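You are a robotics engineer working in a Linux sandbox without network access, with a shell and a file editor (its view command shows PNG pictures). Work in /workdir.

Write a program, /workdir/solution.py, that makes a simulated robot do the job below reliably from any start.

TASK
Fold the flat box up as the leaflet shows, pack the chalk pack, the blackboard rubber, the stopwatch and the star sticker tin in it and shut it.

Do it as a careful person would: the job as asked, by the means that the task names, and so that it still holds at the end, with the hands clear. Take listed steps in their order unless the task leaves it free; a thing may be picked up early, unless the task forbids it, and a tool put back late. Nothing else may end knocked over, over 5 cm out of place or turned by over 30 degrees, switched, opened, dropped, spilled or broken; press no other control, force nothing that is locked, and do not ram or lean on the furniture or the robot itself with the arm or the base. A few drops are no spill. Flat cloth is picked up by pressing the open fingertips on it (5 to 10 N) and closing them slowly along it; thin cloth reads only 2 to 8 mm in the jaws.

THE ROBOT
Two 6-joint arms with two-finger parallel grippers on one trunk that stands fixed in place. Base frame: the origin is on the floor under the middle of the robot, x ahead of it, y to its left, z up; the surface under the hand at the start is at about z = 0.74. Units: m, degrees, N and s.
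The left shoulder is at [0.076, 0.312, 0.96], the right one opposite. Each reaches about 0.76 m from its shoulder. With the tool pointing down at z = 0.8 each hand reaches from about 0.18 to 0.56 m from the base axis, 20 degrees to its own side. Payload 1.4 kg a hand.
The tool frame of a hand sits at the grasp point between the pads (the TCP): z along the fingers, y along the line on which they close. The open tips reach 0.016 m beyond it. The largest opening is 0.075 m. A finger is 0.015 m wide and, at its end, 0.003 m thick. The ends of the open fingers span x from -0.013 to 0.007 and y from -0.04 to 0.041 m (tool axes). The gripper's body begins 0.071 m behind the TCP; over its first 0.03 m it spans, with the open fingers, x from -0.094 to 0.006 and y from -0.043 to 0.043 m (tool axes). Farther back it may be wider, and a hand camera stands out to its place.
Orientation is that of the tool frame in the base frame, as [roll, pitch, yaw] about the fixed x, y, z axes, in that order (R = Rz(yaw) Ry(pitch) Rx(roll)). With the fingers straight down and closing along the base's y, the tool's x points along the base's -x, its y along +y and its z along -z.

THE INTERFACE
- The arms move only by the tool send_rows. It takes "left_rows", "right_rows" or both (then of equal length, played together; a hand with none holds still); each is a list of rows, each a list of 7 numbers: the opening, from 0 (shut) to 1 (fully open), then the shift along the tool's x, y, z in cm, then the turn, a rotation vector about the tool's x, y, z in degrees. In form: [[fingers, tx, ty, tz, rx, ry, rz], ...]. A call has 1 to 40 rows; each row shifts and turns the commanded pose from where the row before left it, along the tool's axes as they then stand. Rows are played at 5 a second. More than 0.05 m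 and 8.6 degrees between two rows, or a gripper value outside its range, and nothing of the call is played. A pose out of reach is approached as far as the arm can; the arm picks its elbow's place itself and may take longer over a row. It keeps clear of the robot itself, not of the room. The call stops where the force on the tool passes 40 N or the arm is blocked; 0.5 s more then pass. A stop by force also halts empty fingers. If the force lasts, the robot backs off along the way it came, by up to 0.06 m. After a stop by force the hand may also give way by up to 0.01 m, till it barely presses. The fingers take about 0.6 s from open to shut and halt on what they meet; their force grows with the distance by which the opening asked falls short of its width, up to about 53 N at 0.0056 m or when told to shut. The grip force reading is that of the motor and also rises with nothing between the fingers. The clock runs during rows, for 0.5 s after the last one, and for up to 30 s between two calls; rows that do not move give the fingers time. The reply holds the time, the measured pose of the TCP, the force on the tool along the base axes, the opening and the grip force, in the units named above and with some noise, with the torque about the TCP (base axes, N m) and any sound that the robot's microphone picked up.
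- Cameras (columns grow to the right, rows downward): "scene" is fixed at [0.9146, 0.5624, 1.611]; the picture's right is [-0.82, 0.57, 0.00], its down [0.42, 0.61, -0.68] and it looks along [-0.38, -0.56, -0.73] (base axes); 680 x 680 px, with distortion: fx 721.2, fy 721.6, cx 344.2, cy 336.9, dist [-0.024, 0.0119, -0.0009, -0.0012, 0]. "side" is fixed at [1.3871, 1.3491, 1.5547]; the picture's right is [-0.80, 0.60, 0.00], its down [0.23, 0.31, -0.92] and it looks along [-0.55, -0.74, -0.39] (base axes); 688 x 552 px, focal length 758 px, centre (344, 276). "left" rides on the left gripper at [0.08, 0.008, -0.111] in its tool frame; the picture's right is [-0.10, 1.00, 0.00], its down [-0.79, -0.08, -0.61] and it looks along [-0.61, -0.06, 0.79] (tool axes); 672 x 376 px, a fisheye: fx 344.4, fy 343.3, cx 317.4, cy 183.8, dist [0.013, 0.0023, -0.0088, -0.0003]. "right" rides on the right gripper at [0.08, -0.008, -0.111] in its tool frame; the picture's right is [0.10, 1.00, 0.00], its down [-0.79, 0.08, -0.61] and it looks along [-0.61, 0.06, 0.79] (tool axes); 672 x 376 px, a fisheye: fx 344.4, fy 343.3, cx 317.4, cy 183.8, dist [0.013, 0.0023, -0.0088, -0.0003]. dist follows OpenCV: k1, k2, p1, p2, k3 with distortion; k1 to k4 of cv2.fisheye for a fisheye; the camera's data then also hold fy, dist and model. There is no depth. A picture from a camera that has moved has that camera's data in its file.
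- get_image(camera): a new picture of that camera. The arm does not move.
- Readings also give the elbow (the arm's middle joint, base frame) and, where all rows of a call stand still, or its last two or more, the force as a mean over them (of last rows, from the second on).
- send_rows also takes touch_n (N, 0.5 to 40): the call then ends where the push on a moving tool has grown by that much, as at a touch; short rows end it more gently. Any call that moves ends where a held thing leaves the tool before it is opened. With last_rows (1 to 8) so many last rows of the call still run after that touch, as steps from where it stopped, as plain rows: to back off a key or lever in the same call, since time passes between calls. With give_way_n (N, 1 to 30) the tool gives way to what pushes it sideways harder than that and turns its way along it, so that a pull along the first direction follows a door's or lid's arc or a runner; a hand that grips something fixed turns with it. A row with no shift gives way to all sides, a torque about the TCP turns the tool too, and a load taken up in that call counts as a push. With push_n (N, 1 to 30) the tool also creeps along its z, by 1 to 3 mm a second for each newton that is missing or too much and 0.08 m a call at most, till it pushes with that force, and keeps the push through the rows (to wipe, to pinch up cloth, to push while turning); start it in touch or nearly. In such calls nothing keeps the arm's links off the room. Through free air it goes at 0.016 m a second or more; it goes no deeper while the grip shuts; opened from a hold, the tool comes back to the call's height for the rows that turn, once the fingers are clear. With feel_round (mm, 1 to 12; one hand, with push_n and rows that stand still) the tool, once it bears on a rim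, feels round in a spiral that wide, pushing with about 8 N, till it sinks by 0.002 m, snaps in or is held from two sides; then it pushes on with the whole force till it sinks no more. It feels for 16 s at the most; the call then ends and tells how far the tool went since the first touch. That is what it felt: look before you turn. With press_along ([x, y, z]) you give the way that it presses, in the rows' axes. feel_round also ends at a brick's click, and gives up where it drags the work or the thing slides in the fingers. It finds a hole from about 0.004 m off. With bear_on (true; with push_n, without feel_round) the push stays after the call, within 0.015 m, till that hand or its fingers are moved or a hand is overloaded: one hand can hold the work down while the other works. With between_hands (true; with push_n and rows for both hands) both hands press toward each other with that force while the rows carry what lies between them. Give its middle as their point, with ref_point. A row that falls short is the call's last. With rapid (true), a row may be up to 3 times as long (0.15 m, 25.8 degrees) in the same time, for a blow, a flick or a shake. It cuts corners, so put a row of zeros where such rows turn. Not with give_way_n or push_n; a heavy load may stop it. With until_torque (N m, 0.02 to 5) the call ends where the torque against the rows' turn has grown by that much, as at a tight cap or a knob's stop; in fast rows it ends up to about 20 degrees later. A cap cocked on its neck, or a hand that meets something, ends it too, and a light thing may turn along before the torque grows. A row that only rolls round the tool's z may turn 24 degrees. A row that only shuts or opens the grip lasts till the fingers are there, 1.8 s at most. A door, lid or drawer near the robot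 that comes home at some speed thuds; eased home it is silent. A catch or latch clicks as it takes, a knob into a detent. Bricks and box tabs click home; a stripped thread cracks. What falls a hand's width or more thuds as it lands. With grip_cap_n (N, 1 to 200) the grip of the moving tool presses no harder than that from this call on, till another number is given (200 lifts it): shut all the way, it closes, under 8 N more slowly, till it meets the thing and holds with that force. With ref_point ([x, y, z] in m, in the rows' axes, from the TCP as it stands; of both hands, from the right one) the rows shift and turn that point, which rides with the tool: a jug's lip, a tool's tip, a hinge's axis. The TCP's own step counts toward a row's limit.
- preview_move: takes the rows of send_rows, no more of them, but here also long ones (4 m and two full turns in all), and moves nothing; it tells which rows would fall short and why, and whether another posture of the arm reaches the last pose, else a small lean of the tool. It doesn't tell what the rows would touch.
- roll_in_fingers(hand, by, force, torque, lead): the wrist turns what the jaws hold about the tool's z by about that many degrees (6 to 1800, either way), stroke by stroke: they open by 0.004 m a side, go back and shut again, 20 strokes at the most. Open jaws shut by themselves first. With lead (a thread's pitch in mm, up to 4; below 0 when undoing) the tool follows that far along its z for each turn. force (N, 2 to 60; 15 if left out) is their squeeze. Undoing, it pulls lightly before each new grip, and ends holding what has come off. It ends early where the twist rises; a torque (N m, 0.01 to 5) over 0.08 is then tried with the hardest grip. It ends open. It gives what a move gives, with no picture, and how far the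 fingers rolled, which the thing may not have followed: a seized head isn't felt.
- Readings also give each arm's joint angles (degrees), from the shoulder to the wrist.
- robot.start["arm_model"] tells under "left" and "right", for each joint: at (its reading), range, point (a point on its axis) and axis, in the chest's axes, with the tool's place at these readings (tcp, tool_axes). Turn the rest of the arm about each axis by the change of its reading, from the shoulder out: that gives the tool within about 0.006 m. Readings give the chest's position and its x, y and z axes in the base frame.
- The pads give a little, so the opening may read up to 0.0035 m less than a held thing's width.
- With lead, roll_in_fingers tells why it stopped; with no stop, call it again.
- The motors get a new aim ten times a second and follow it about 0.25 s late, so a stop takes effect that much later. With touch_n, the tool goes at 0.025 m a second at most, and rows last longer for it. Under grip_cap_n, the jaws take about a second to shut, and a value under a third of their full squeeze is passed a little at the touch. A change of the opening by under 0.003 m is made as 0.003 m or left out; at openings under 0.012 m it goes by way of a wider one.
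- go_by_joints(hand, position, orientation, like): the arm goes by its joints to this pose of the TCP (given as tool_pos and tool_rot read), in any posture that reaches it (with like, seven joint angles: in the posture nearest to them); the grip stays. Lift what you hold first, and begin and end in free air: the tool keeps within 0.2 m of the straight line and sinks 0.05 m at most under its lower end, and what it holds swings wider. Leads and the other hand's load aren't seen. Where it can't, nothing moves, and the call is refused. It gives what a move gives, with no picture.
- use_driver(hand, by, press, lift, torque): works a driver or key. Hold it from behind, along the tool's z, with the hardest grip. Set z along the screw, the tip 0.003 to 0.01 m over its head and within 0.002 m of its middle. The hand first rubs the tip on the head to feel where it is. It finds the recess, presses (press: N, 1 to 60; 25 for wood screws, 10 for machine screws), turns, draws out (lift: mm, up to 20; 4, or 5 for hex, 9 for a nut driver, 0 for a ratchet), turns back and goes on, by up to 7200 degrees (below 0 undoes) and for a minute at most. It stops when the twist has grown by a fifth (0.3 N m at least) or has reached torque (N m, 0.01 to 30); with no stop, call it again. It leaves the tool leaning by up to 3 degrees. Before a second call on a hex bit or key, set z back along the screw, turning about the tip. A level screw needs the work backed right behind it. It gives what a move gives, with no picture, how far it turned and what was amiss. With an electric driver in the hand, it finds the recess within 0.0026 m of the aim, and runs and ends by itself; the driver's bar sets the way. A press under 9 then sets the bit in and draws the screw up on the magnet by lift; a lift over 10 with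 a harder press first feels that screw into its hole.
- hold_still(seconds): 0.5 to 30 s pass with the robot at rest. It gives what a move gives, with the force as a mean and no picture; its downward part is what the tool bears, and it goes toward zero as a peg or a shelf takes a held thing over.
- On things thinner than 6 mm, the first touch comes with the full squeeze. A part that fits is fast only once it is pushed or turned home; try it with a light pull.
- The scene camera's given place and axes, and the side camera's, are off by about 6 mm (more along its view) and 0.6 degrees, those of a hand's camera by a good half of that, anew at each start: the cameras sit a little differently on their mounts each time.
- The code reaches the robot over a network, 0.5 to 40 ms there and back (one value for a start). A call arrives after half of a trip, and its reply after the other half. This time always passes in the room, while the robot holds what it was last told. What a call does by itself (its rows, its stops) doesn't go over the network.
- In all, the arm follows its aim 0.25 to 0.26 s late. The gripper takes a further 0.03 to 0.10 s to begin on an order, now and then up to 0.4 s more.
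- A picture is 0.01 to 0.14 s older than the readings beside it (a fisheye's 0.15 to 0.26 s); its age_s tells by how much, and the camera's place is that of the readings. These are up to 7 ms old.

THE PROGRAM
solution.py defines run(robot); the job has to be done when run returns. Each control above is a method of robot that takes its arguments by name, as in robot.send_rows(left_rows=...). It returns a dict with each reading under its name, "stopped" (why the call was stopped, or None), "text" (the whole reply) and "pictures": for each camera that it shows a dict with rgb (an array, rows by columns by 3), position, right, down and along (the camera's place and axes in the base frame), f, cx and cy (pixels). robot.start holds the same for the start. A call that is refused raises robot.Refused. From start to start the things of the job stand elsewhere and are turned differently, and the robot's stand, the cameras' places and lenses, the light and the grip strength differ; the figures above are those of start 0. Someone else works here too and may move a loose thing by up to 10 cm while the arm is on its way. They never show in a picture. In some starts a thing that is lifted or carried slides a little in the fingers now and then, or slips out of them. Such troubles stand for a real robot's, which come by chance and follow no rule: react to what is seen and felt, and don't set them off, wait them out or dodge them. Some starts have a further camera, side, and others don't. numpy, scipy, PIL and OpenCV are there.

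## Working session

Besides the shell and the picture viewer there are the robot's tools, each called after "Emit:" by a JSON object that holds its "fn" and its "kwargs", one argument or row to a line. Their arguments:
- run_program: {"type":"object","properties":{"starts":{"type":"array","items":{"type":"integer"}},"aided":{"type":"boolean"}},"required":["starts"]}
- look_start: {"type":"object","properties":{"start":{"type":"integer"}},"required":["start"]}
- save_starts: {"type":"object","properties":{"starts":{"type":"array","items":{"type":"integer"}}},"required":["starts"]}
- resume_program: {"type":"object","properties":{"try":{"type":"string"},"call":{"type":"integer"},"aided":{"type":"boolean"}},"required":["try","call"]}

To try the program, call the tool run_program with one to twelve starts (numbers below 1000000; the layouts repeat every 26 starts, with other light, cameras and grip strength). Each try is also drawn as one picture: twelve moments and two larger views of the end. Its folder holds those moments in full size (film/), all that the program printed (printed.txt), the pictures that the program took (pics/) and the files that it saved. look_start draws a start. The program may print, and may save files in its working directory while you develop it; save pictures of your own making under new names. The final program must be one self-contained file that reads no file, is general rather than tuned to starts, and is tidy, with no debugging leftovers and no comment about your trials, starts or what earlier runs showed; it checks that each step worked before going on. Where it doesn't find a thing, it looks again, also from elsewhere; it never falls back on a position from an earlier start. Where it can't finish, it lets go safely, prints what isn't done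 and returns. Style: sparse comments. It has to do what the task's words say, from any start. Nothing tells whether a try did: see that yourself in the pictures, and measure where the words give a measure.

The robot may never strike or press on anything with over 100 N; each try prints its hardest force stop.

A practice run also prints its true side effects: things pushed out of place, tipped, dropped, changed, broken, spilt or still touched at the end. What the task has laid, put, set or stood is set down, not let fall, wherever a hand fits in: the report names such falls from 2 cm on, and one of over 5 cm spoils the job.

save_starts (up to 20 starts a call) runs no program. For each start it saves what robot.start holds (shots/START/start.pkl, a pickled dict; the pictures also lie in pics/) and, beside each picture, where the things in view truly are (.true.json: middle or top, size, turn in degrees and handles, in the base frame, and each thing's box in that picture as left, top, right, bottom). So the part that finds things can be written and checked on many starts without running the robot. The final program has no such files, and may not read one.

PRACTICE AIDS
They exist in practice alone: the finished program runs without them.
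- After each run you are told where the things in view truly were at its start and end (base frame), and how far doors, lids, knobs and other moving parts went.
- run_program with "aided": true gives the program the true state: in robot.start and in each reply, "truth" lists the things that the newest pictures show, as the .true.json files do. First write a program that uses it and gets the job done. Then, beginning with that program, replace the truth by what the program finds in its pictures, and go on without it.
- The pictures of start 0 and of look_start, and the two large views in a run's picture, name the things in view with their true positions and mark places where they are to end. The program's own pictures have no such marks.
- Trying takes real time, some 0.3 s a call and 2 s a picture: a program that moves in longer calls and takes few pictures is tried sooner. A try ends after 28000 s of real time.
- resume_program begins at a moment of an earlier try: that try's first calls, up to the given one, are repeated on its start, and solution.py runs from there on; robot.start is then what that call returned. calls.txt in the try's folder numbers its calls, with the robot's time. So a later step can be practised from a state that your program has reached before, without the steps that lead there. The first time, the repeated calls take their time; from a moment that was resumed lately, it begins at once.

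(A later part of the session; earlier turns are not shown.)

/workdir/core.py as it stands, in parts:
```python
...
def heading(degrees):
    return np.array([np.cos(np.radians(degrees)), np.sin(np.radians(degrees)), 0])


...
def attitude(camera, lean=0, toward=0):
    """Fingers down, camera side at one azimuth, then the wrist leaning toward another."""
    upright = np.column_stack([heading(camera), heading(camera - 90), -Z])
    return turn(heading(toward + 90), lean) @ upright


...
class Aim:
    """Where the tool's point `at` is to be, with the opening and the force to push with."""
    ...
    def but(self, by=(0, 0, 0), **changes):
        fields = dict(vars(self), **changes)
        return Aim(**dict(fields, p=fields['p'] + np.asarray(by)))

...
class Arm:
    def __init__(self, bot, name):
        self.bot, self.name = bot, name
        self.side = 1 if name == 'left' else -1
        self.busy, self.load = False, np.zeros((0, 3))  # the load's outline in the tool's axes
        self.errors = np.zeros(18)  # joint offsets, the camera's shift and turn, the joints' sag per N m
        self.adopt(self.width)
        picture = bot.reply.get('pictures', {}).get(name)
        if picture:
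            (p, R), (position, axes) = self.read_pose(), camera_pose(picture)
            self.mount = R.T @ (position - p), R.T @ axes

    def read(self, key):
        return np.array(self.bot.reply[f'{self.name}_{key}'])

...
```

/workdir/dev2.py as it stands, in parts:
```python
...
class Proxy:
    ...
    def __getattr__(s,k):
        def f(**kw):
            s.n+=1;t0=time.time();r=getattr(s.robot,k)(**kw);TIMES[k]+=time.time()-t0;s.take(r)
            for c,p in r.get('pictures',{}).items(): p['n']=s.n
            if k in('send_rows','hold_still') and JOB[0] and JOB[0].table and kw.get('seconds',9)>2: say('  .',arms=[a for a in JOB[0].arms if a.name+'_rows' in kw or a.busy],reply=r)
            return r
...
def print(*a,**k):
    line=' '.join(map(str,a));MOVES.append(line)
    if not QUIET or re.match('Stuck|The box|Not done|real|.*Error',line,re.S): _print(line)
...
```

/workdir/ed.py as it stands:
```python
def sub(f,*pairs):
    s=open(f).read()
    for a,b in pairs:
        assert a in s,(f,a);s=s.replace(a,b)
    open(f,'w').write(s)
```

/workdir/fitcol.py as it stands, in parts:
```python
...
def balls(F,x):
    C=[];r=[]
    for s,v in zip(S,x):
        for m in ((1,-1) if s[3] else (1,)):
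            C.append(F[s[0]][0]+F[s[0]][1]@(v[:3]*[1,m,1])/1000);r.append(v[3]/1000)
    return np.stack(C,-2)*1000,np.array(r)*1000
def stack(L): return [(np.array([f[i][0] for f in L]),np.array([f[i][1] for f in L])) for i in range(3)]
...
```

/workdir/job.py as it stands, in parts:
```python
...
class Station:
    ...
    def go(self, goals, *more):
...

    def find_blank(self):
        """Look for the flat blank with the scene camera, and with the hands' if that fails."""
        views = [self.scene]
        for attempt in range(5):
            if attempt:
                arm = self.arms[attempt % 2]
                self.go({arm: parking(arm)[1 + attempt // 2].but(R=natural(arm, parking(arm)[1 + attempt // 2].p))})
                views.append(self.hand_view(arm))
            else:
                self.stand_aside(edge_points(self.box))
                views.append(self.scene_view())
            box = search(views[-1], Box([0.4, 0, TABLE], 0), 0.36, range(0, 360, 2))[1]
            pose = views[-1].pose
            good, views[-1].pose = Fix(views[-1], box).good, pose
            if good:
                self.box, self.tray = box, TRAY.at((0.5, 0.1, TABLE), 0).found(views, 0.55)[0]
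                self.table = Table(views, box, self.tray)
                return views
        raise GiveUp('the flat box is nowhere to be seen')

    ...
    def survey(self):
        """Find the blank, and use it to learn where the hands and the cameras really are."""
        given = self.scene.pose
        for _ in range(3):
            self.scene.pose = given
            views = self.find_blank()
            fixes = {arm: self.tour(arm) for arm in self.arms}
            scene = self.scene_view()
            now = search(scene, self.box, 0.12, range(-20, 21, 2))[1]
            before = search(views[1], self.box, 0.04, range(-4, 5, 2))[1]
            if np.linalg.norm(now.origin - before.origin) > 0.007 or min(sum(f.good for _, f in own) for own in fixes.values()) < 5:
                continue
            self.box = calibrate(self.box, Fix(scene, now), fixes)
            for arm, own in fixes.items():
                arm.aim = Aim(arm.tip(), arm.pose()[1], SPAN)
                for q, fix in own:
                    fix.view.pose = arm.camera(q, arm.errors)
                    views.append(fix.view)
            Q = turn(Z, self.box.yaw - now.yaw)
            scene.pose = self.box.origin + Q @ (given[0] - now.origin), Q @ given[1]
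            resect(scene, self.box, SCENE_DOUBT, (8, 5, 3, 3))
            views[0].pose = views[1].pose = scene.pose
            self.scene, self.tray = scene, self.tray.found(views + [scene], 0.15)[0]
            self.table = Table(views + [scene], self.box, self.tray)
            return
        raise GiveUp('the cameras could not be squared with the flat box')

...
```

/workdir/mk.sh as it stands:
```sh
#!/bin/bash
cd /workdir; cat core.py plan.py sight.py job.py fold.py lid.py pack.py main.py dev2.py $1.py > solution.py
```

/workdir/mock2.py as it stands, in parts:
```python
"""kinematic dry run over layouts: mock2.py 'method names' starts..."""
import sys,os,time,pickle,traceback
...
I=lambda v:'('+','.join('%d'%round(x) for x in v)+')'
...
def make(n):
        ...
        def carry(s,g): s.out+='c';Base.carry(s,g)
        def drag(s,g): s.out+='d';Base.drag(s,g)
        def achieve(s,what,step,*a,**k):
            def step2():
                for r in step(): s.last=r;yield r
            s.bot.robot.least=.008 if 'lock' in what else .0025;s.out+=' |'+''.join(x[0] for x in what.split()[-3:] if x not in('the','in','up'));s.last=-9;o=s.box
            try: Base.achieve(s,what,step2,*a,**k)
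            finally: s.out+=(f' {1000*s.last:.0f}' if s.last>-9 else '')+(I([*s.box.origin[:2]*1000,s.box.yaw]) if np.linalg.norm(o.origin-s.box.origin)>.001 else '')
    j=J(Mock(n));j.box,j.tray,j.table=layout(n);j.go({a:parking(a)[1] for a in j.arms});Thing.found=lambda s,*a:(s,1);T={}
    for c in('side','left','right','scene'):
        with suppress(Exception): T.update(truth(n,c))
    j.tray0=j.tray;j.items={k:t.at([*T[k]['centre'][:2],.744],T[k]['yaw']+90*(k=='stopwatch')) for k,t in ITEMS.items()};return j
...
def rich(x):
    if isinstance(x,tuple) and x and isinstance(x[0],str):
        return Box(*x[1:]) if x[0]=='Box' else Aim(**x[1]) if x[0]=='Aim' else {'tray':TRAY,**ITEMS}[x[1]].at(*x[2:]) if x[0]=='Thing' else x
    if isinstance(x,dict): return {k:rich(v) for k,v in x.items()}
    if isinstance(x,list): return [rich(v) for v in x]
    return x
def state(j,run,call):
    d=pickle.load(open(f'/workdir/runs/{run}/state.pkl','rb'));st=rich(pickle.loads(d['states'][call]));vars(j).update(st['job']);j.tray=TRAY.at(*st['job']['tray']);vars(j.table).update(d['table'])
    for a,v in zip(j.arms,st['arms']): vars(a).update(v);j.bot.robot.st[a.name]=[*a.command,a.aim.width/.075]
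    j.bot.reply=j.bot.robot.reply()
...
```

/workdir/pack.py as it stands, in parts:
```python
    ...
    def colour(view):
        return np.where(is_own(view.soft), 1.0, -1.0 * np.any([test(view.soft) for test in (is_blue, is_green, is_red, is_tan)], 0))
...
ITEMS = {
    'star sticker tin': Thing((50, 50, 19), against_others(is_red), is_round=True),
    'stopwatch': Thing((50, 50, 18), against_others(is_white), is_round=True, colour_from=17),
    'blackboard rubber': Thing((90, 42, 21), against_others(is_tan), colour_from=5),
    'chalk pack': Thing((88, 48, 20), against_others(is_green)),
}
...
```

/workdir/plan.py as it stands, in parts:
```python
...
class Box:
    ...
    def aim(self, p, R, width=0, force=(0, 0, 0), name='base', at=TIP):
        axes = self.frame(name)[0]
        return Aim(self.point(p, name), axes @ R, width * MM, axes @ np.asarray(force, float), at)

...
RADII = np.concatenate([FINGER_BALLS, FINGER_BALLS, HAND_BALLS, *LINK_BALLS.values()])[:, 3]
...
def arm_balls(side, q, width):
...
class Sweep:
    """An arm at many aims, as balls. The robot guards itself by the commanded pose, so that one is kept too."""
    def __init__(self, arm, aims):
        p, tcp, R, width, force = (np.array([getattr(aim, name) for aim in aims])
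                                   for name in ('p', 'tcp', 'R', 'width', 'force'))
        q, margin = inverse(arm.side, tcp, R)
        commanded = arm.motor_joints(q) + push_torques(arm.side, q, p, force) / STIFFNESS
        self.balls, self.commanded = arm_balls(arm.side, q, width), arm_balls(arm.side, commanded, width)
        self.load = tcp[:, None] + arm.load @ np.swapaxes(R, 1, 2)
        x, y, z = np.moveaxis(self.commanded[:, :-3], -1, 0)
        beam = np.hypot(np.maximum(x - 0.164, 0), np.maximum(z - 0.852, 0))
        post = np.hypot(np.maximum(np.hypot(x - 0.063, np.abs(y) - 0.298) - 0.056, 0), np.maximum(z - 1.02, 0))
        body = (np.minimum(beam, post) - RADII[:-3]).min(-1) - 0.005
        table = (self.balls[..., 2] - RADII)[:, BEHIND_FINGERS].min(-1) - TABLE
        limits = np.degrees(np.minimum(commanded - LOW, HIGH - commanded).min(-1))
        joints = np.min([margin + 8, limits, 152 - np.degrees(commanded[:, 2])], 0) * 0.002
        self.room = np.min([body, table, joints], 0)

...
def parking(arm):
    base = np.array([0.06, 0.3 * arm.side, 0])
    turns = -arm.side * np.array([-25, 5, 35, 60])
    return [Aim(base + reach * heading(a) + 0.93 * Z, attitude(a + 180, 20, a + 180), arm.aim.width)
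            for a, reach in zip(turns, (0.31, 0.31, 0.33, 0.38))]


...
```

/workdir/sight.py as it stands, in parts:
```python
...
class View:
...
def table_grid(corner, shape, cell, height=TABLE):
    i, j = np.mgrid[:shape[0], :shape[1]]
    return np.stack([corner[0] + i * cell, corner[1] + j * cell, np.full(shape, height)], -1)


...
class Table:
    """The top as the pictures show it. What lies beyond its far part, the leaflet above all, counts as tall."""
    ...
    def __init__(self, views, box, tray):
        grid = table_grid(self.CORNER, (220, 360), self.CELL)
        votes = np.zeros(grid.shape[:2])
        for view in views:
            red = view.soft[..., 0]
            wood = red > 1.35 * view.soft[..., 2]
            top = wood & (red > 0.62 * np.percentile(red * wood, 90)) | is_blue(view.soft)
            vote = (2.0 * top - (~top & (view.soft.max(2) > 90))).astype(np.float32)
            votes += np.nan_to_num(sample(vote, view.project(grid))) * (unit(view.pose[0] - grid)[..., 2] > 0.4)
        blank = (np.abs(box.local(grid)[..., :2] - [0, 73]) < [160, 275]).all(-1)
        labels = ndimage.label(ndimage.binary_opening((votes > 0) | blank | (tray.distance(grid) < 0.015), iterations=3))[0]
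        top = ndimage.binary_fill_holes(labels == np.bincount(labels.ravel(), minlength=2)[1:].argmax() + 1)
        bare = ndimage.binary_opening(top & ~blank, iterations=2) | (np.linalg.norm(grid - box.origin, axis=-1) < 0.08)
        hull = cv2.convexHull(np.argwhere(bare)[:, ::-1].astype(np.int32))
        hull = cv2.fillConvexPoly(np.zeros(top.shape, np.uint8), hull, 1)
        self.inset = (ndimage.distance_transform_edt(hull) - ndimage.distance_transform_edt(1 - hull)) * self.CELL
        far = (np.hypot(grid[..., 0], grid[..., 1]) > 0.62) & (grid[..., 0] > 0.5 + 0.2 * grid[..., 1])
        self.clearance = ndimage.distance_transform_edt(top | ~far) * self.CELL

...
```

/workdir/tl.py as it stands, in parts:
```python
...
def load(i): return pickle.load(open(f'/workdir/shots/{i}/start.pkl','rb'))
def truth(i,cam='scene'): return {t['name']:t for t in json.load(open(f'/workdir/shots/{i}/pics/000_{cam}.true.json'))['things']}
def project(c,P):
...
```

View /workdir/v/a.png

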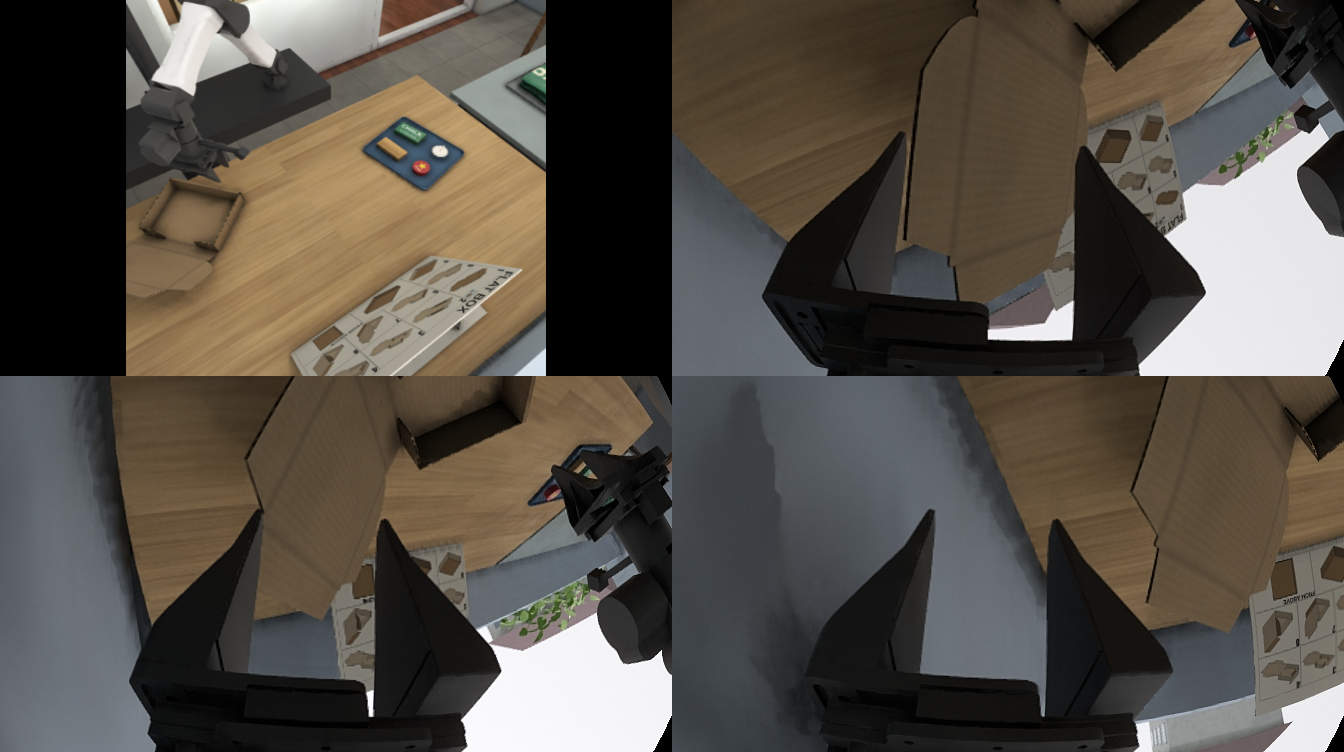

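```bash
cd /workdir && export OMP_NUM_THREADS=1 OPENBLAS_NUM_THREADS=1 && cat tl.py lay.py | head -40; python - <<'E'
from tl import load,truth
from contextlib import suppress
for n in range(26):
    T={}
    for c in('side','left','right','scene'):
        with suppress(Exception): T.update(truth(n,c))
    l=T.get('leaflet');print(n,l and (l['centre'][:2],l['yaw']),end='; ')
print(sorted(T))
E
```

```text
import pickle,numpy as np,cv2,json
from PIL import Image
def load(i): return pickle.load(open(f'/workdir/shots/{i}/start.pkl','rb'))
def truth(i,cam='scene'): return {t['name']:t for t in json.load(open(f'/workdir/shots/{i}/pics/000_{cam}.true.json'))['things']}
def project(c,P):
    P=np.asarray(P,float); d=P-np.asarray(c['position'])
    x=d@np.asarray(c['right']);y=d@np.asarray(c['down']);z=d@np.asarray(c['along'])
    m=c.get('model')
    if m=='fisheye':
        r=np.hypot(x,y)+1e-12; th=np.arctan2(r,z); k=c['dist']
        td=th*(1+k[0]*th**2+k[1]*th**4+k[2]*th**6+k[3]*th**8)
        u=x/r*td;v=y/r*td
    else:
        u=x/z;v=y/z
        if m=='radial':
            k1,k2,p1,p2,k3=c['dist'];r2=u*u+v*v;g=1+k1*r2+k2*r2**2+k3*r2**3
            u,v=u*g+2*p1*u*v+p2*(r2+2*u*u),v*g+p1*(r2+2*v*v)+2*p2*u*v
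    return np.stack([c['cx']+c['f']*u,c['cy']+c.get('fy',c['f'])*v],-1)
def ortho(c,org,ex,ey,xs,ys,res):
    X,Y=np.meshgrid(np.arange(xs[0],xs[1],res),np.arange(ys[1],ys[0],-res))
    P=np.asarray(org)+X[...,None]*np.asarray(ex)+Y[...,None]*np.asarray(ey)
    uv=project(c,P).astype(np.float32)
    return cv2.remap(c['rgb'],uv[...,0],uv[...,1],cv2.INTER_CUBIC)
import sys;sys.argv=['','']
from mock2 import *
tiles=[]
for n in range(26):
    box,tray,tb=layout(n)
    S=300;im=np.zeros((240,200,3),np.uint8)
    xs=np.linspace(.0,1.0,200);ys=np.linspace(.6,-.6,240)
    P=np.stack(np.broadcast_arrays(xs[None],ys[:,None],.74),-1)
    im[tb.support(P)>0]=(90,130,170);im[tb.distance(P+.03*Z)<.002]=(255,255,255);im[(tray.distance(P+.004*Z)<.002)]=(160,70,20)
    px=lambda p:(int(p[0]*200),int((.6-p[1])*200))
    for b,c in((box,(0,0,0)),(Box([.39,-.15,.74],-129),(0,255,0))):
        for name,(_,_,_,(x0,x1,y0,y1)) in PANELS.items():
            cv2.polylines(im,[np.array([px(b.point((x,y,0))) for x,y in((x0,y0),(x1,y0),(x1,y1),(x0,y1))])],True,c,1)
    cv2.line(im,(33,0),(33,240),(0,0,255),1);cv2.putText(im,str(n),(2,14),0,.5,(0,255,255),1)
    tiles.append(im[10:230,10:190])
while len(tiles)%7: tiles.append(0*tiles[0])
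cv2.imwrite('v/a.png',np.vstack([np.hstack(tiles[i:i+7]) for i in range(0,len(tiles),7)]))
0 None; 1 None; 2 None; 3 None; 4 None; 5 None; 6 None; 7 None; 8 None; 9 None; 10 None; 11 None; 12 None; 13 None; 14 None; 15 None; 16 None; 17 None; 18 None; 19 None; 20 None; 21 None; 22 None; 23 None; 24 None; 25 None; ['blackboard rubber', 'chalk pack', 'desk things tray', 'flat box', 'flat box back wall', 'flat box front wall', 'flat box inner wall', 'flat box inside', 'flat box left front ear', 'flat box left side', 'flat box right back ear', 'flat box right front ear', 'flat box right side', 'flat box wall top', 'star sticker tin', 'stopwatch']
```

```bash
cd /workdir && export OMP_NUM_THREADS=1 OPENBLAS_NUM_THREADS=1 && cat > /tmp/o.py <<'E'
import sys;sys.path.insert(0,'/workdir')
from tl import *
tiles=[]
for n in range(26):
    P=load(n)['pictures'];acc=np.zeros((270,180,3),np.float32);w=np.zeros((270,180,1))
    for c in ('right','left','scene','side'):
        if c in P:
            p=P[c];xs,ys=(-.05,1.3),(-1.2,.825);res=.0075
            X,Y=np.meshgrid(np.arange(180)*res+xs[0],ys[1]-np.arange(270)*res);G=np.stack([X,Y,0*X+.74],-1)
            uv=project(p,G).astype(np.float32);ok=((G-p['position'])@p['along']>.02)&(uv[...,0]>0)&(uv[...,1]>0)&(uv[...,0]<p['rgb'].shape[1])&(uv[...,1]<p['rgb'].shape[0])
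            im=cv2.remap(p['rgb'],uv[...,0],uv[...,1],cv2.INTER_LINEAR);acc[ok]=im[ok]
    im=acc.astype(np.uint8)[...,::-1].copy();px=lambda x,y:(int((x+.05)/res),int((.825-y)/res))
    for y in(.3,-.3): cv2.circle(im,px(.06,y),3,(0,0,255),-1)
    cv2.circle(im,px(.06,-.3),int(.4/res),(0,255,0),1);cv2.putText(im,str(n)+'s'*('side' in P),(2,14),0,.5,(0,255,255),1);tiles.append(im)
while len(tiles)%9: tiles.append(0*tiles[0])
cv2.imwrite('/workdir/v/a.png',np.vstack([np.hstack(tiles[i:i+9]) for i in range(0,len(tiles),9)]))
E
python /tmp/o.py
```

```text
(no output)
```

View /workdir/v/a.png

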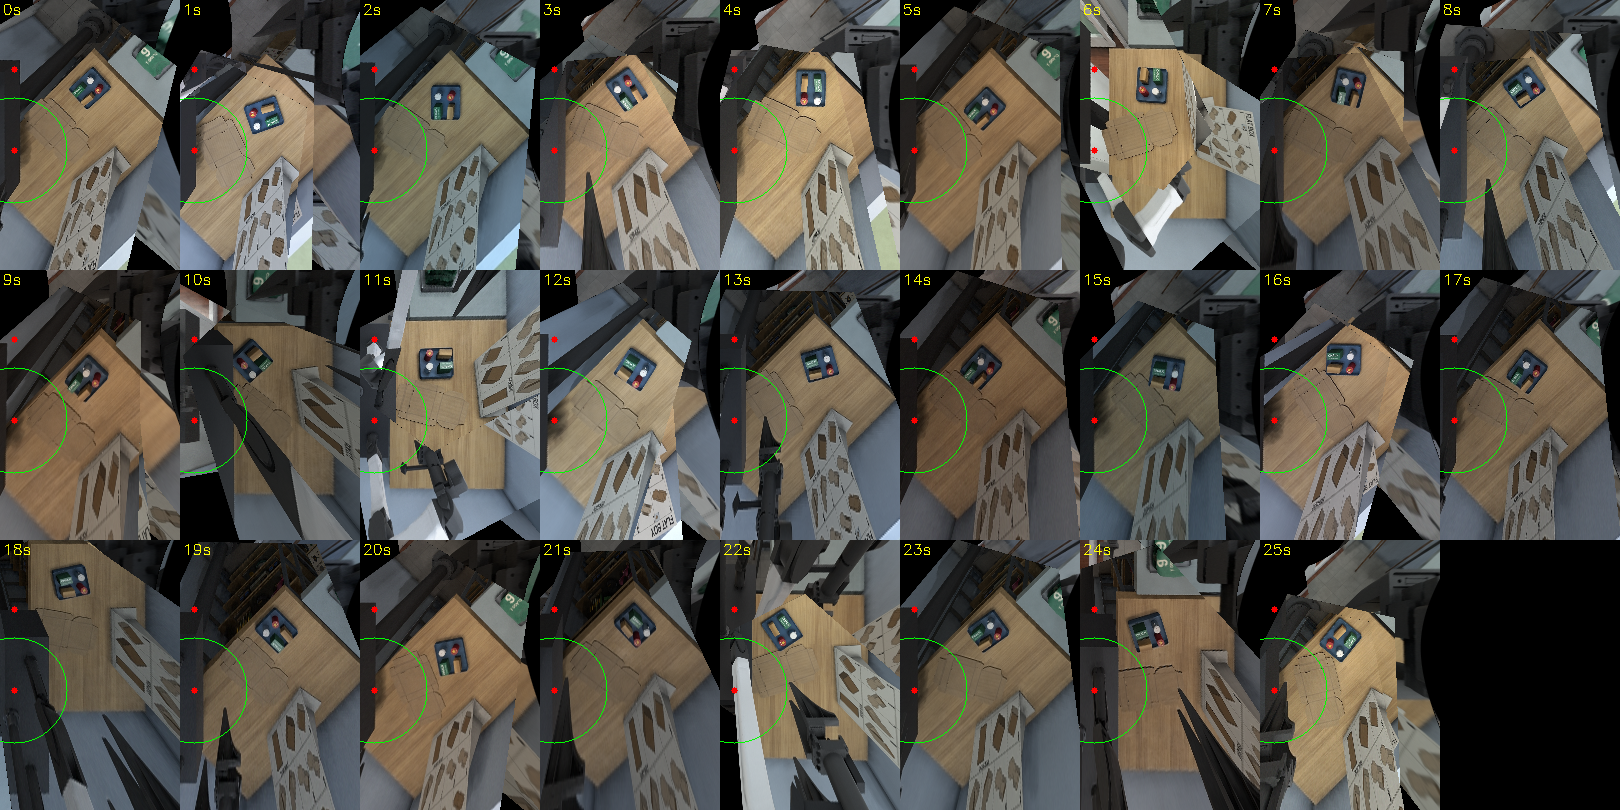

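```bash
cd /workdir && export OMP_NUM_THREADS=1 OPENBLAS_NUM_THREADS=1 && cat > /tmp/w.py <<'E'
import sys;sys.path.insert(0,'/workdir');sys.argv=['','']
from mock2 import *
import json,glob
j=make(18)
d=pickle.load(open('/workdir/runs/087_start44/state.pkl','rb'))
for k in (718,731,744,776):
    st=rich(pickle.loads(d['states'][k]));a=st['arms'][1];q=a['q']+a['errors'][:6];b=arm_balls(-1,q,np.array(.05));y=b[:,1]-RADII;print(k,y.min().round(3),y.argmin(),I(np.degrees(q)))
for p in parking(j.right)[:2]: b=Sweep(j.right,[p.but(width=.075)]).balls[0];y=b[:,1]-RADII;print(y.min().round(3),y.argmin())
tb=Table.__new__(Table);vars(tb).update(d['table']);g=table_grid(tb.CORNER,(220,360),tb.CELL);print('ymin',g[tb.inset>0][:,1].min())
for r in sorted(glob.glob('/workdir/runs/08[267]_*/state.pkl')):
    d=pickle.load(open(r,'rb'))
    if d['table']: print(r.split('/')[-2][-7:],round(g[d['table']['inset']>0][:,1].min(),2),end='; ')
E
python /tmp/w.py
```

```text
718 -0.513 34 (-27,3,109,62,59,-36)
731 -0.513 34 (-27,4,109,62,56,-39)
744 -0.513 34 (-27,5,108,66,40,-57)
776 -0.514 34 (-27,2,114,49,68,-17)
-0.514 22
-0.354 38
ymin -0.455
_start0 -0.9; _start1 -0.9; start10 -0.72; start19 -0.88; start24 -0.86; _start5 -0.9; _start6 -0.83; _start9 -0.84; start26 -0.86; start31 -0.8; start32 -0.82; start35 -0.9; start37 -0.8; start46 -0.9; start48 -0.82; start28 -0.9; start29 -0.67; start30 -0.9; start33 -0.9; start34 -0.9; start38 -0.86; start39 -0.9; start44 -0.46; 
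```

```bash
cd /workdir && export OMP_NUM_THREADS=1 OPENBLAS_NUM_THREADS=1 && python - <<'E'
from ed import sub
sub('core.py',("        self.errors = np.zeros(18)","        self.wall = -0.49  # how far to the right the arm may go; more once the table is seen to go on there\n        self.errors = np.zeros(18)"))
sub('plan.py',("        self.room = np.min([body, table, joints], 0)","        self.room = np.min([body, table, joints, (self.balls[..., 1] - RADII).min(-1) - arm.wall], 0)"),
("""    return [Aim(base + reach * heading(a) + 0.93 * Z, attitude(a + 180, 20, a + 180), arm.aim.width)
            for a, reach in zip(turns, (0.31, 0.31, 0.33, 0.38))]""","""    return [Aim(np.maximum(base + reach * heading(a), [0, arm.wall + 0.115, 0.93]), attitude(a + 180, 20, a + 180), arm.aim.width)
            for a, reach in zip(turns, (0.31, 0.31, 0.33, 0.38))]"""))
sub('sight.py',("        far = (np.hypot","        self.right_end = grid[top][:, 1].min()\n        far = (np.hypot"))
sub('job.py',("                self.table = Table(views, box, self.tray)\n","                self.chart(views)\n"),("            self.table = Table(views + [scene], self.box, self.tray)\n","            self.chart(views + [scene])\n"),
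("    def find_blank(self):","""    def chart(self, views):
        self.table = Table(views, self.box, self.tray)
        self.right.wall = min(self.right.wall, self.table.right_end - 0.035)

    def find_blank(self):"""))
sub('mock2.py',("j.go({a:parking(a)[1] for a in j.arms});","j.right.wall=-.49 if n==18 else -.75;j.go({a:parking(a)[1] for a in j.arms});"))
E
sed -n '/packing the star/,$p' runs/087_start33/moves.txt | grep -v -E '^    (left|right) [-0-9]' | cut -c1-120 | tail -32;  python -c "
import cv2,numpy as np,glob
P='runs/087_start33/'
a=sorted(glob.glob(P+'pics/*.png'),key=lambda f:int(f.split('/')[-1].split('_')[0]));print(a[-9:])
sc=[x for x in a if 'scene' in x];h=[x for x in a if 'left' in x]
cv2.imwrite('v/a.png',np.hstack([cv2.imread(sc[-1]),np.vstack([cv2.imread(h[-1])[:340],cv2.imread(h[-2])[:340]])]))
"
```

```text
    the fingers are empty
  . #1069 d(-4,13)+1 Lw=59 |l (-416,104,86) F(-2,10,0) w13
  . #1071 d(-4,13)+1 Lw=59 |l (-417,104,131) F(-2,5,-2) w13
  look v2 s0.75 (360,-97,-114) #1074 t1580 d(-5,13)+1 RF=95/90 Lw=63/59
  . #1076 d(-5,13)+1 Rw=75 |l (-339,-149,207) F(0,4,0) w13
  . #1078 d(-5,13)+1 Rw=75 |r (313,111,203) F(-1,3,1) w30
    star sticker tin 0.38
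    stopwatch 0.65
    blackboard rubber 0.47
    chalk pack 0.73
  . #1081 d(-5,13)+1 Lw=59 Rw=75 |l (-373,-27,110) F(2,-7,0) w13
    star sticker tin 0.26
  . #1085 d(-5,13)+1 I=90 Rw=75 T87 |l (-472,-232,204) F(-3,3,1) w13
  . #1087 d(-5,13)+1 F=89 I=90 Lw=59 T87 |r (-309,-59,106) F(14,-3,-1) w30
    star sticker tin 0.27
  . #1091 d(-5,13)+1 F=89 I=90 Rw=75 T87 |r (158,75,204) F(-3,4,2) w30
  . #1093 d(-5,13)+1 F=89 I=90 Rw=75 T87 |l (96,-85,185) F(-6,-8,-3) w13
    star sticker tin 0.21
  . #1097 d(-5,13)+1 F=89 I=90 Rw=75 T87 |l (-340,-146,208) F(0,1,0) w13
  . #1099 d(-5,13)+1 F=89 I=90 T87 |r (-37,-105,157) F(6,-2,-2) w30
    star sticker tin 0.20
  . #1103 d(-5,13)+1 F=89 I=90 T87 |l (-289,-52,112) F(1,-6,0) w13
    star sticker tin 0.23
  . #1107 d(-5,13)+1 F=89 I=90 T87 |l (-471,-233,204) F(-1,1,0) w13
  . #1109 d(-5,13)+1 F=89 I=90 Lw=59 T87 |r (-255,-91,131) F(10,-1,-2) w30
    star sticker tin 0.27
Stuck at: finding the star sticker tin. Not done: packing it, shutting it.
  . #1113 d(-5,13)+1 F=89 I=90 Lw=59 T87 |r (-246,-100,157) F(-7,1,1) w42
  . #1115 d(-5,13)+1 F=89 I=90 Lw=59 T87 |r (-244,-100,175) F(13,-1,-4) w42
  . #1117 d(-5,13)+1 F=89 I=90 Lw=59 T87 |l (-471,-234,203) F(-1,2,0) w13
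  . #1119 d(-5,13)+1 I=90 Rw=75 T87 |r (313,112,203) F(-1,5,2) w42
real s 2271 cpu 212  lb:dd!!! rs:c! rfe:c! lfe:! bw:c rw:c t:c lw:cc sst:c!
['runs/087_start33/pics/1116_scene.png', 'runs/087_start33/pics/1118_right.png', 'runs/087_start33/pics/1123_scene.png', 'runs/087_start33/pics/1127_left.png', 'runs/087_start33/pics/1133_right.png', 'runs/087_start33/pics/1139_left.png', 'runs/087_start33/pics/1145_right.png', 'runs/087_start33/pics/1149_left.png', 'runs/087_start33/pics/1155_right.png']
```

View /workdir/v/a.png

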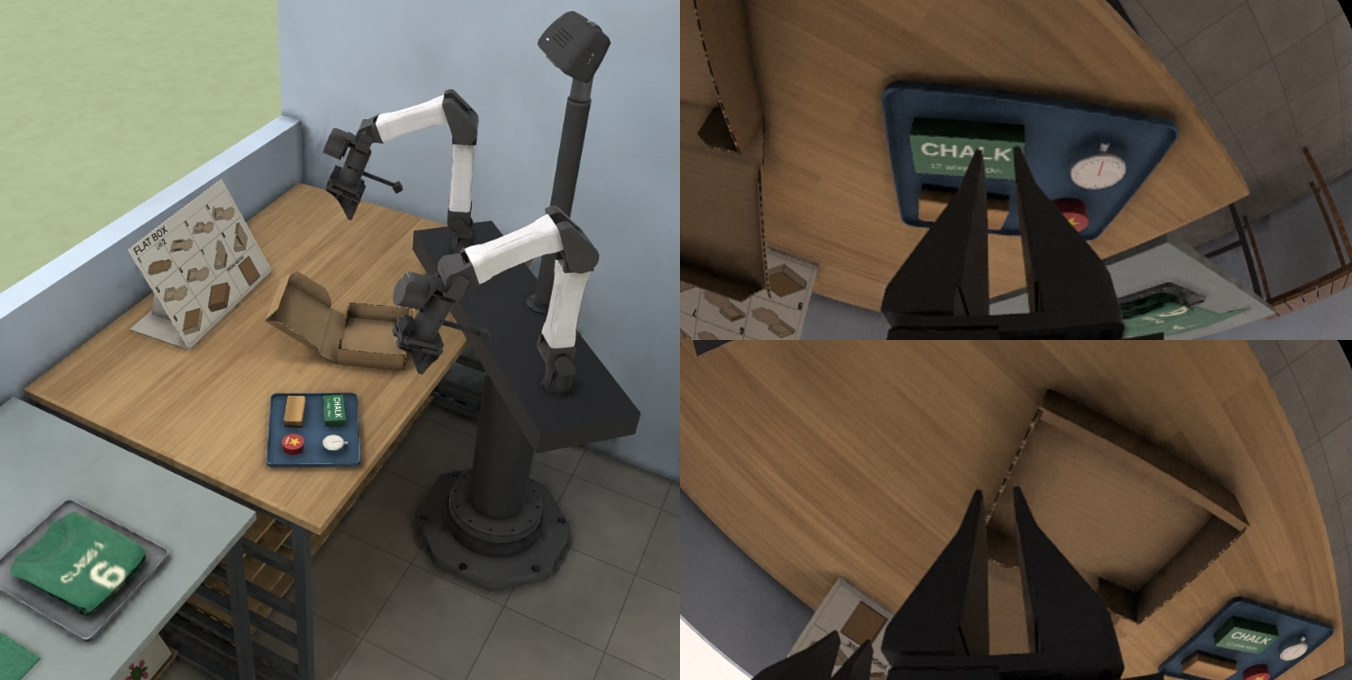

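```bash
cd /workdir && F='s/ (LB|RB|LF|RF|F|I|Lw|Rw|tk|B|lid|Ls|Rs)=[-0-9]+//g; s/ T[0-9]+//; s/^  \. //; s/ d\([-0-9,]+\)[-+0-9]+//'; sed -n '/packing the star/,$p' runs/087_start33/moves.txt | grep -v -E '^    (left|right) [-0-9]' | sed -E "$F" | cut -c1-120 | sed -n '8,26p'; echo ==29; sed -n '/packing the chalk/,/shutting/p' runs/087_start29/moves.txt | grep -v -E '^    (left|right) [-0-9]' | sed -E "$F"| cut -c1-110 | head -70 | tail -62; echo ==39;  sed -n '/packing the black/,/packing the chalk/p' runs/087_start39/moves.txt | grep -v -E '^    (left|right) [-0-9]' | sed -E "$F"| cut -c1-110 | head -22
```

```text
  look v3 s0.76 (360,-94,-113) #1010 t1508/90/90/90
#1012 |l (-340,-143,207) F(-2,5,2) w30
#1014 |r (317,111,206) F(0,1,-1) w30
    star sticker tin 0.39
    stopwatch 0.65
    blackboard rubber 0.47
    chalk pack 0.74
#1017 |l (-340,-4,182) F(1,-8,-3) w30
    star sticker tin 0.38
#1021 |r (-172,-3,149) F(11,-6,-2) w30
    star sticker tin 0.49
    star sticker tin 17 28
#1025 |l (-408,107,100) F(4,-12,-1) w70
#1027 |r (315,111,204) F(-2,5,1) w30
    star sticker tin 0.36
#1031 |l (-420,121,75) F(2,-8,0) w70
#1033 |l (-429,145,38) F(4,-10,0) w70
#1035 |l (-428,143,37) F(2,-6,2) w0
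    the fingers are empty
==29
#998 |l (-268,81,63) F(1,-4,1) w68
#1000 |l (-268,89,17) F(0,-7,1) w68
#1002 |l (-267,89,16) F(0,-7,1) w48
#1004 |l (-268,88,80) F(0,6,0) w30 STOP 6 (left hand): the held thing left the tool; 
    stopped in row 6 (left hand): the held thing left the tool; the commanded pose is now the measured one
#1006 |l (-267,78,115) F(0,7,-2) w42
#1008 |l (-268,79,138) F(0,-11,-2) w42
  look v3 s0.76 (353,-94,-113) #1013 t1450/70/70
#1015 |l (-342,-133,203) F(0,7,3) w42
#1017 |r (316,113,202) F(-2,-6,-3) w30
    chalk pack 0.87
    chalk pack 13 10
#1020 |l (-267,66,91) F(0,-13,-1) w68
#1022 |r (316,114,203) F(-1,-2,-2) w30
    chalk pack 0.76
#1026 |l (-266,75,64) F(0,3,2) w68
#1028 |l (-265,82,19) F(0,-7,1) w68
#1030 |l (-265,83,18) F(-1,-7,1) w48
#1032 |l (-264,81,81) F(-1,-5,0) w28 STOP 6 (left hand): the held thing left the tool; 
    stopped in row 6 (left hand): the held thing left the tool; the commanded pose is now the measured one
#1034 |l (-265,72,115) F(1,-8,-3) w40
#1036 |l (-264,73,138) F(0,-13,-3) w40
  look v3 s0.75 (353,-94,-113) #1041 t1476/70
#1043 |l (-342,-135,202) F(-1,6,2) w40
#1045 |r (315,114,203) F(0,3,0) w30
    chalk pack 0.86
    chalk pack 13 10
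#1048 |l (-265,62,90) F(0,-12,-1) w68
#1050 |r (315,114,203) F(0,4,1) w30
    chalk pack 0.80
#1054 |l (-264,69,62) F(-1,1,2) w68
#1056 |l (-263,77,17) F(-1,-6,2) w68
#1058 |l (-263,80,18) F(-1,-7,1) w48
#1060 |l (-263,78,80) F(0,0,0) w23 STOP 6 (left hand): the held thing left the tool; 
    stopped in row 6 (left hand): the held thing left the tool; the commanded pose is now the measured one
#1062 |l (-263,69,116) F(0,-1,-2) w35
#1064 |l (-264,70,137) F(1,-11,-2) w35
  look v3 s0.74 (353,-95,-113) #1069 t1503/70
#1071 |l (-76,-85,87) F(1,3,0) w35
#1073 |r (315,114,203) F(0,2,0) w30
#1077 |l (-76,-84,24) F(0,1,2) w35
#1079 |l (-76,-85,23) F(0,0,3) w9
#1081 |l (-77,-84,22) F(-3,-2,7) w9
#1083 |l (-76,-84,79) F(-1,1,-3) w30
  look v3 s0.78 (337,-113,-115) #1088 t1522/70
#1090 |l (-363,-139,203) F(0,3,0) w30
#1092 |r (286,133,203) F(0,1,0) w30
    chalk pack 0.86
    chalk pack 13 10
#1095 |l (-290,52,93) F(0,-3,0) w68
#1097 |r (286,133,203) F(0,2,0) w30
    chalk pack 0.80
#1101 |l (-289,59,64) F(-1,2,2) w68
#1103 |l (-288,67,20) F(-1,-1,0) w68
#1105 |l (-289,68,19) F(1,-6,1) w48
#1107 |l (-288,65,76) F(-1,4,-2) w48
#1109 |l (-37,-29,82) F(-4,-6,0) w48
#1113 |l (-37,-32,31) F(0,0,1) w48
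#1115 |l (-37,-32,19) F(0,1,6) w48
#1117 |l (-35,-30,39) F(-2,-3,-2) w57
#1119 |l (-35,-29,80) F(-1,-1,-2) w57
  look v3 s0.80 (337,-113,-115) #1124 t1556
==39
packing the blackboard rubber at (349,-94,247)
#1014 |l (-477,-219,202) F(-1,2,2) w58
#1016 |r (313,119,202) F(0,1,0) w30
    blackboard rubber 0.59
    chalk pack 0.80
    blackboard rubber 14 10
#1019 |l (-248,45,91) F(-1,0,0) w62
#1021 |r (313,119,202) F(0,0,0) w30
    blackboard rubber 0.73
#1025 |l (-251,46,60) F(-1,4,2) w62
#1027 |l (-253,53,16) F(1,-3,1) w62
#1029 |l (-254,55,15) F(0,-6,1) w42
#1031 |l (-254,53,81) F(1,1,0) w26 STOP 6 (left hand): the held thing left the tool; 
    stopped in row 6 (left hand): the held thing left the tool; the commanded pose is now the measured one
#1033 |l (-254,44,116) F(0,2,-1) w38
#1035 |l (-253,43,135) F(0,0,-2) w38
  look v3 s0.78 (350,-93,-113) #1040 t1432/76
#1042 |l (-343,-131,205) F(-1,5,2) w38
#1044 |r (314,118,201) F(-2,-4,-2) w30
    blackboard rubber 0.59
    chalk pack 0.81
    blackboard rubber 15 10
```

```bash
cd /workdir && export OMP_NUM_THREADS=1 OPENBLAS_NUM_THREADS=1 && cat > it.py <<'E'
import sys,glob,json,pickle
exec(''.join(open(f'/workdir/{f}.py').read() for f in('core','plan','sight','job','fold','lid','pack')))
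def pic(f):
    p=json.load(open(f[:-3]+'json'));p['rgb']=cv2.imread(f)[...,::-1].copy();return p
def files(run,cam): return sorted(glob.glob(f'/workdir/runs/{run}/pics/*_{cam}.png'),key=lambda f:int(f.split('/')[-1].split('_')[0]))
E
cat > /tmp/a.py <<'E'
exec(open('/workdir/it.py').read())
rows=[]
for run,f,c,s in (('087_start33','1123_scene',(312,430),50),('087_start33','1095_left',None,0),('087_start44','000_scene',(465,278),90)):
    if c is None: f=[x for x in files(run,'left') if 1060<int(x.split('/')[-1].split('_')[0])<1110];print([x[-13:] for x in f]);continue
    v=View(pic(f'/workdir/runs/{run}/pics/{f}.png'));cut=lambda a:cv2.resize(a[c[1]-s:c[1]+s,c[0]-s:c[0]+s],(300,300),interpolation=cv2.INTER_NEAREST)
    rows.append(np.hstack([cut(v.rgb[...,::-1])]+[cut(np.dstack([t.colour(v)*127+127]*3)) for t in ITEMS.values()]))
run='087_start33'
for f in [x for x in files(run,'left') if 1060<int(x.split('/')[-1].split('_')[0])<1110][-2:]:
    v=View(pic(f));cut=lambda a:cv2.resize(a[:330,170:500],(300,300))
    rows.append(np.hstack([cut(v.rgb[...,::-1])]+[cut(np.dstack([t.colour(v)*127+127]*3)) for t in ITEMS.values()]))
cv2.imwrite('/workdir/v/a.png',np.vstack(rows))
E
python /tmp/a.py
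```

```text
['1063_left.png', '1073_left.png', '1095_left.png', '1105_left.png'][ WARN:0@0.810] global loadsave.cpp:1063 imwrite_ Unsupported depth image for selected encoder is fallbacked to CV_8U.
```

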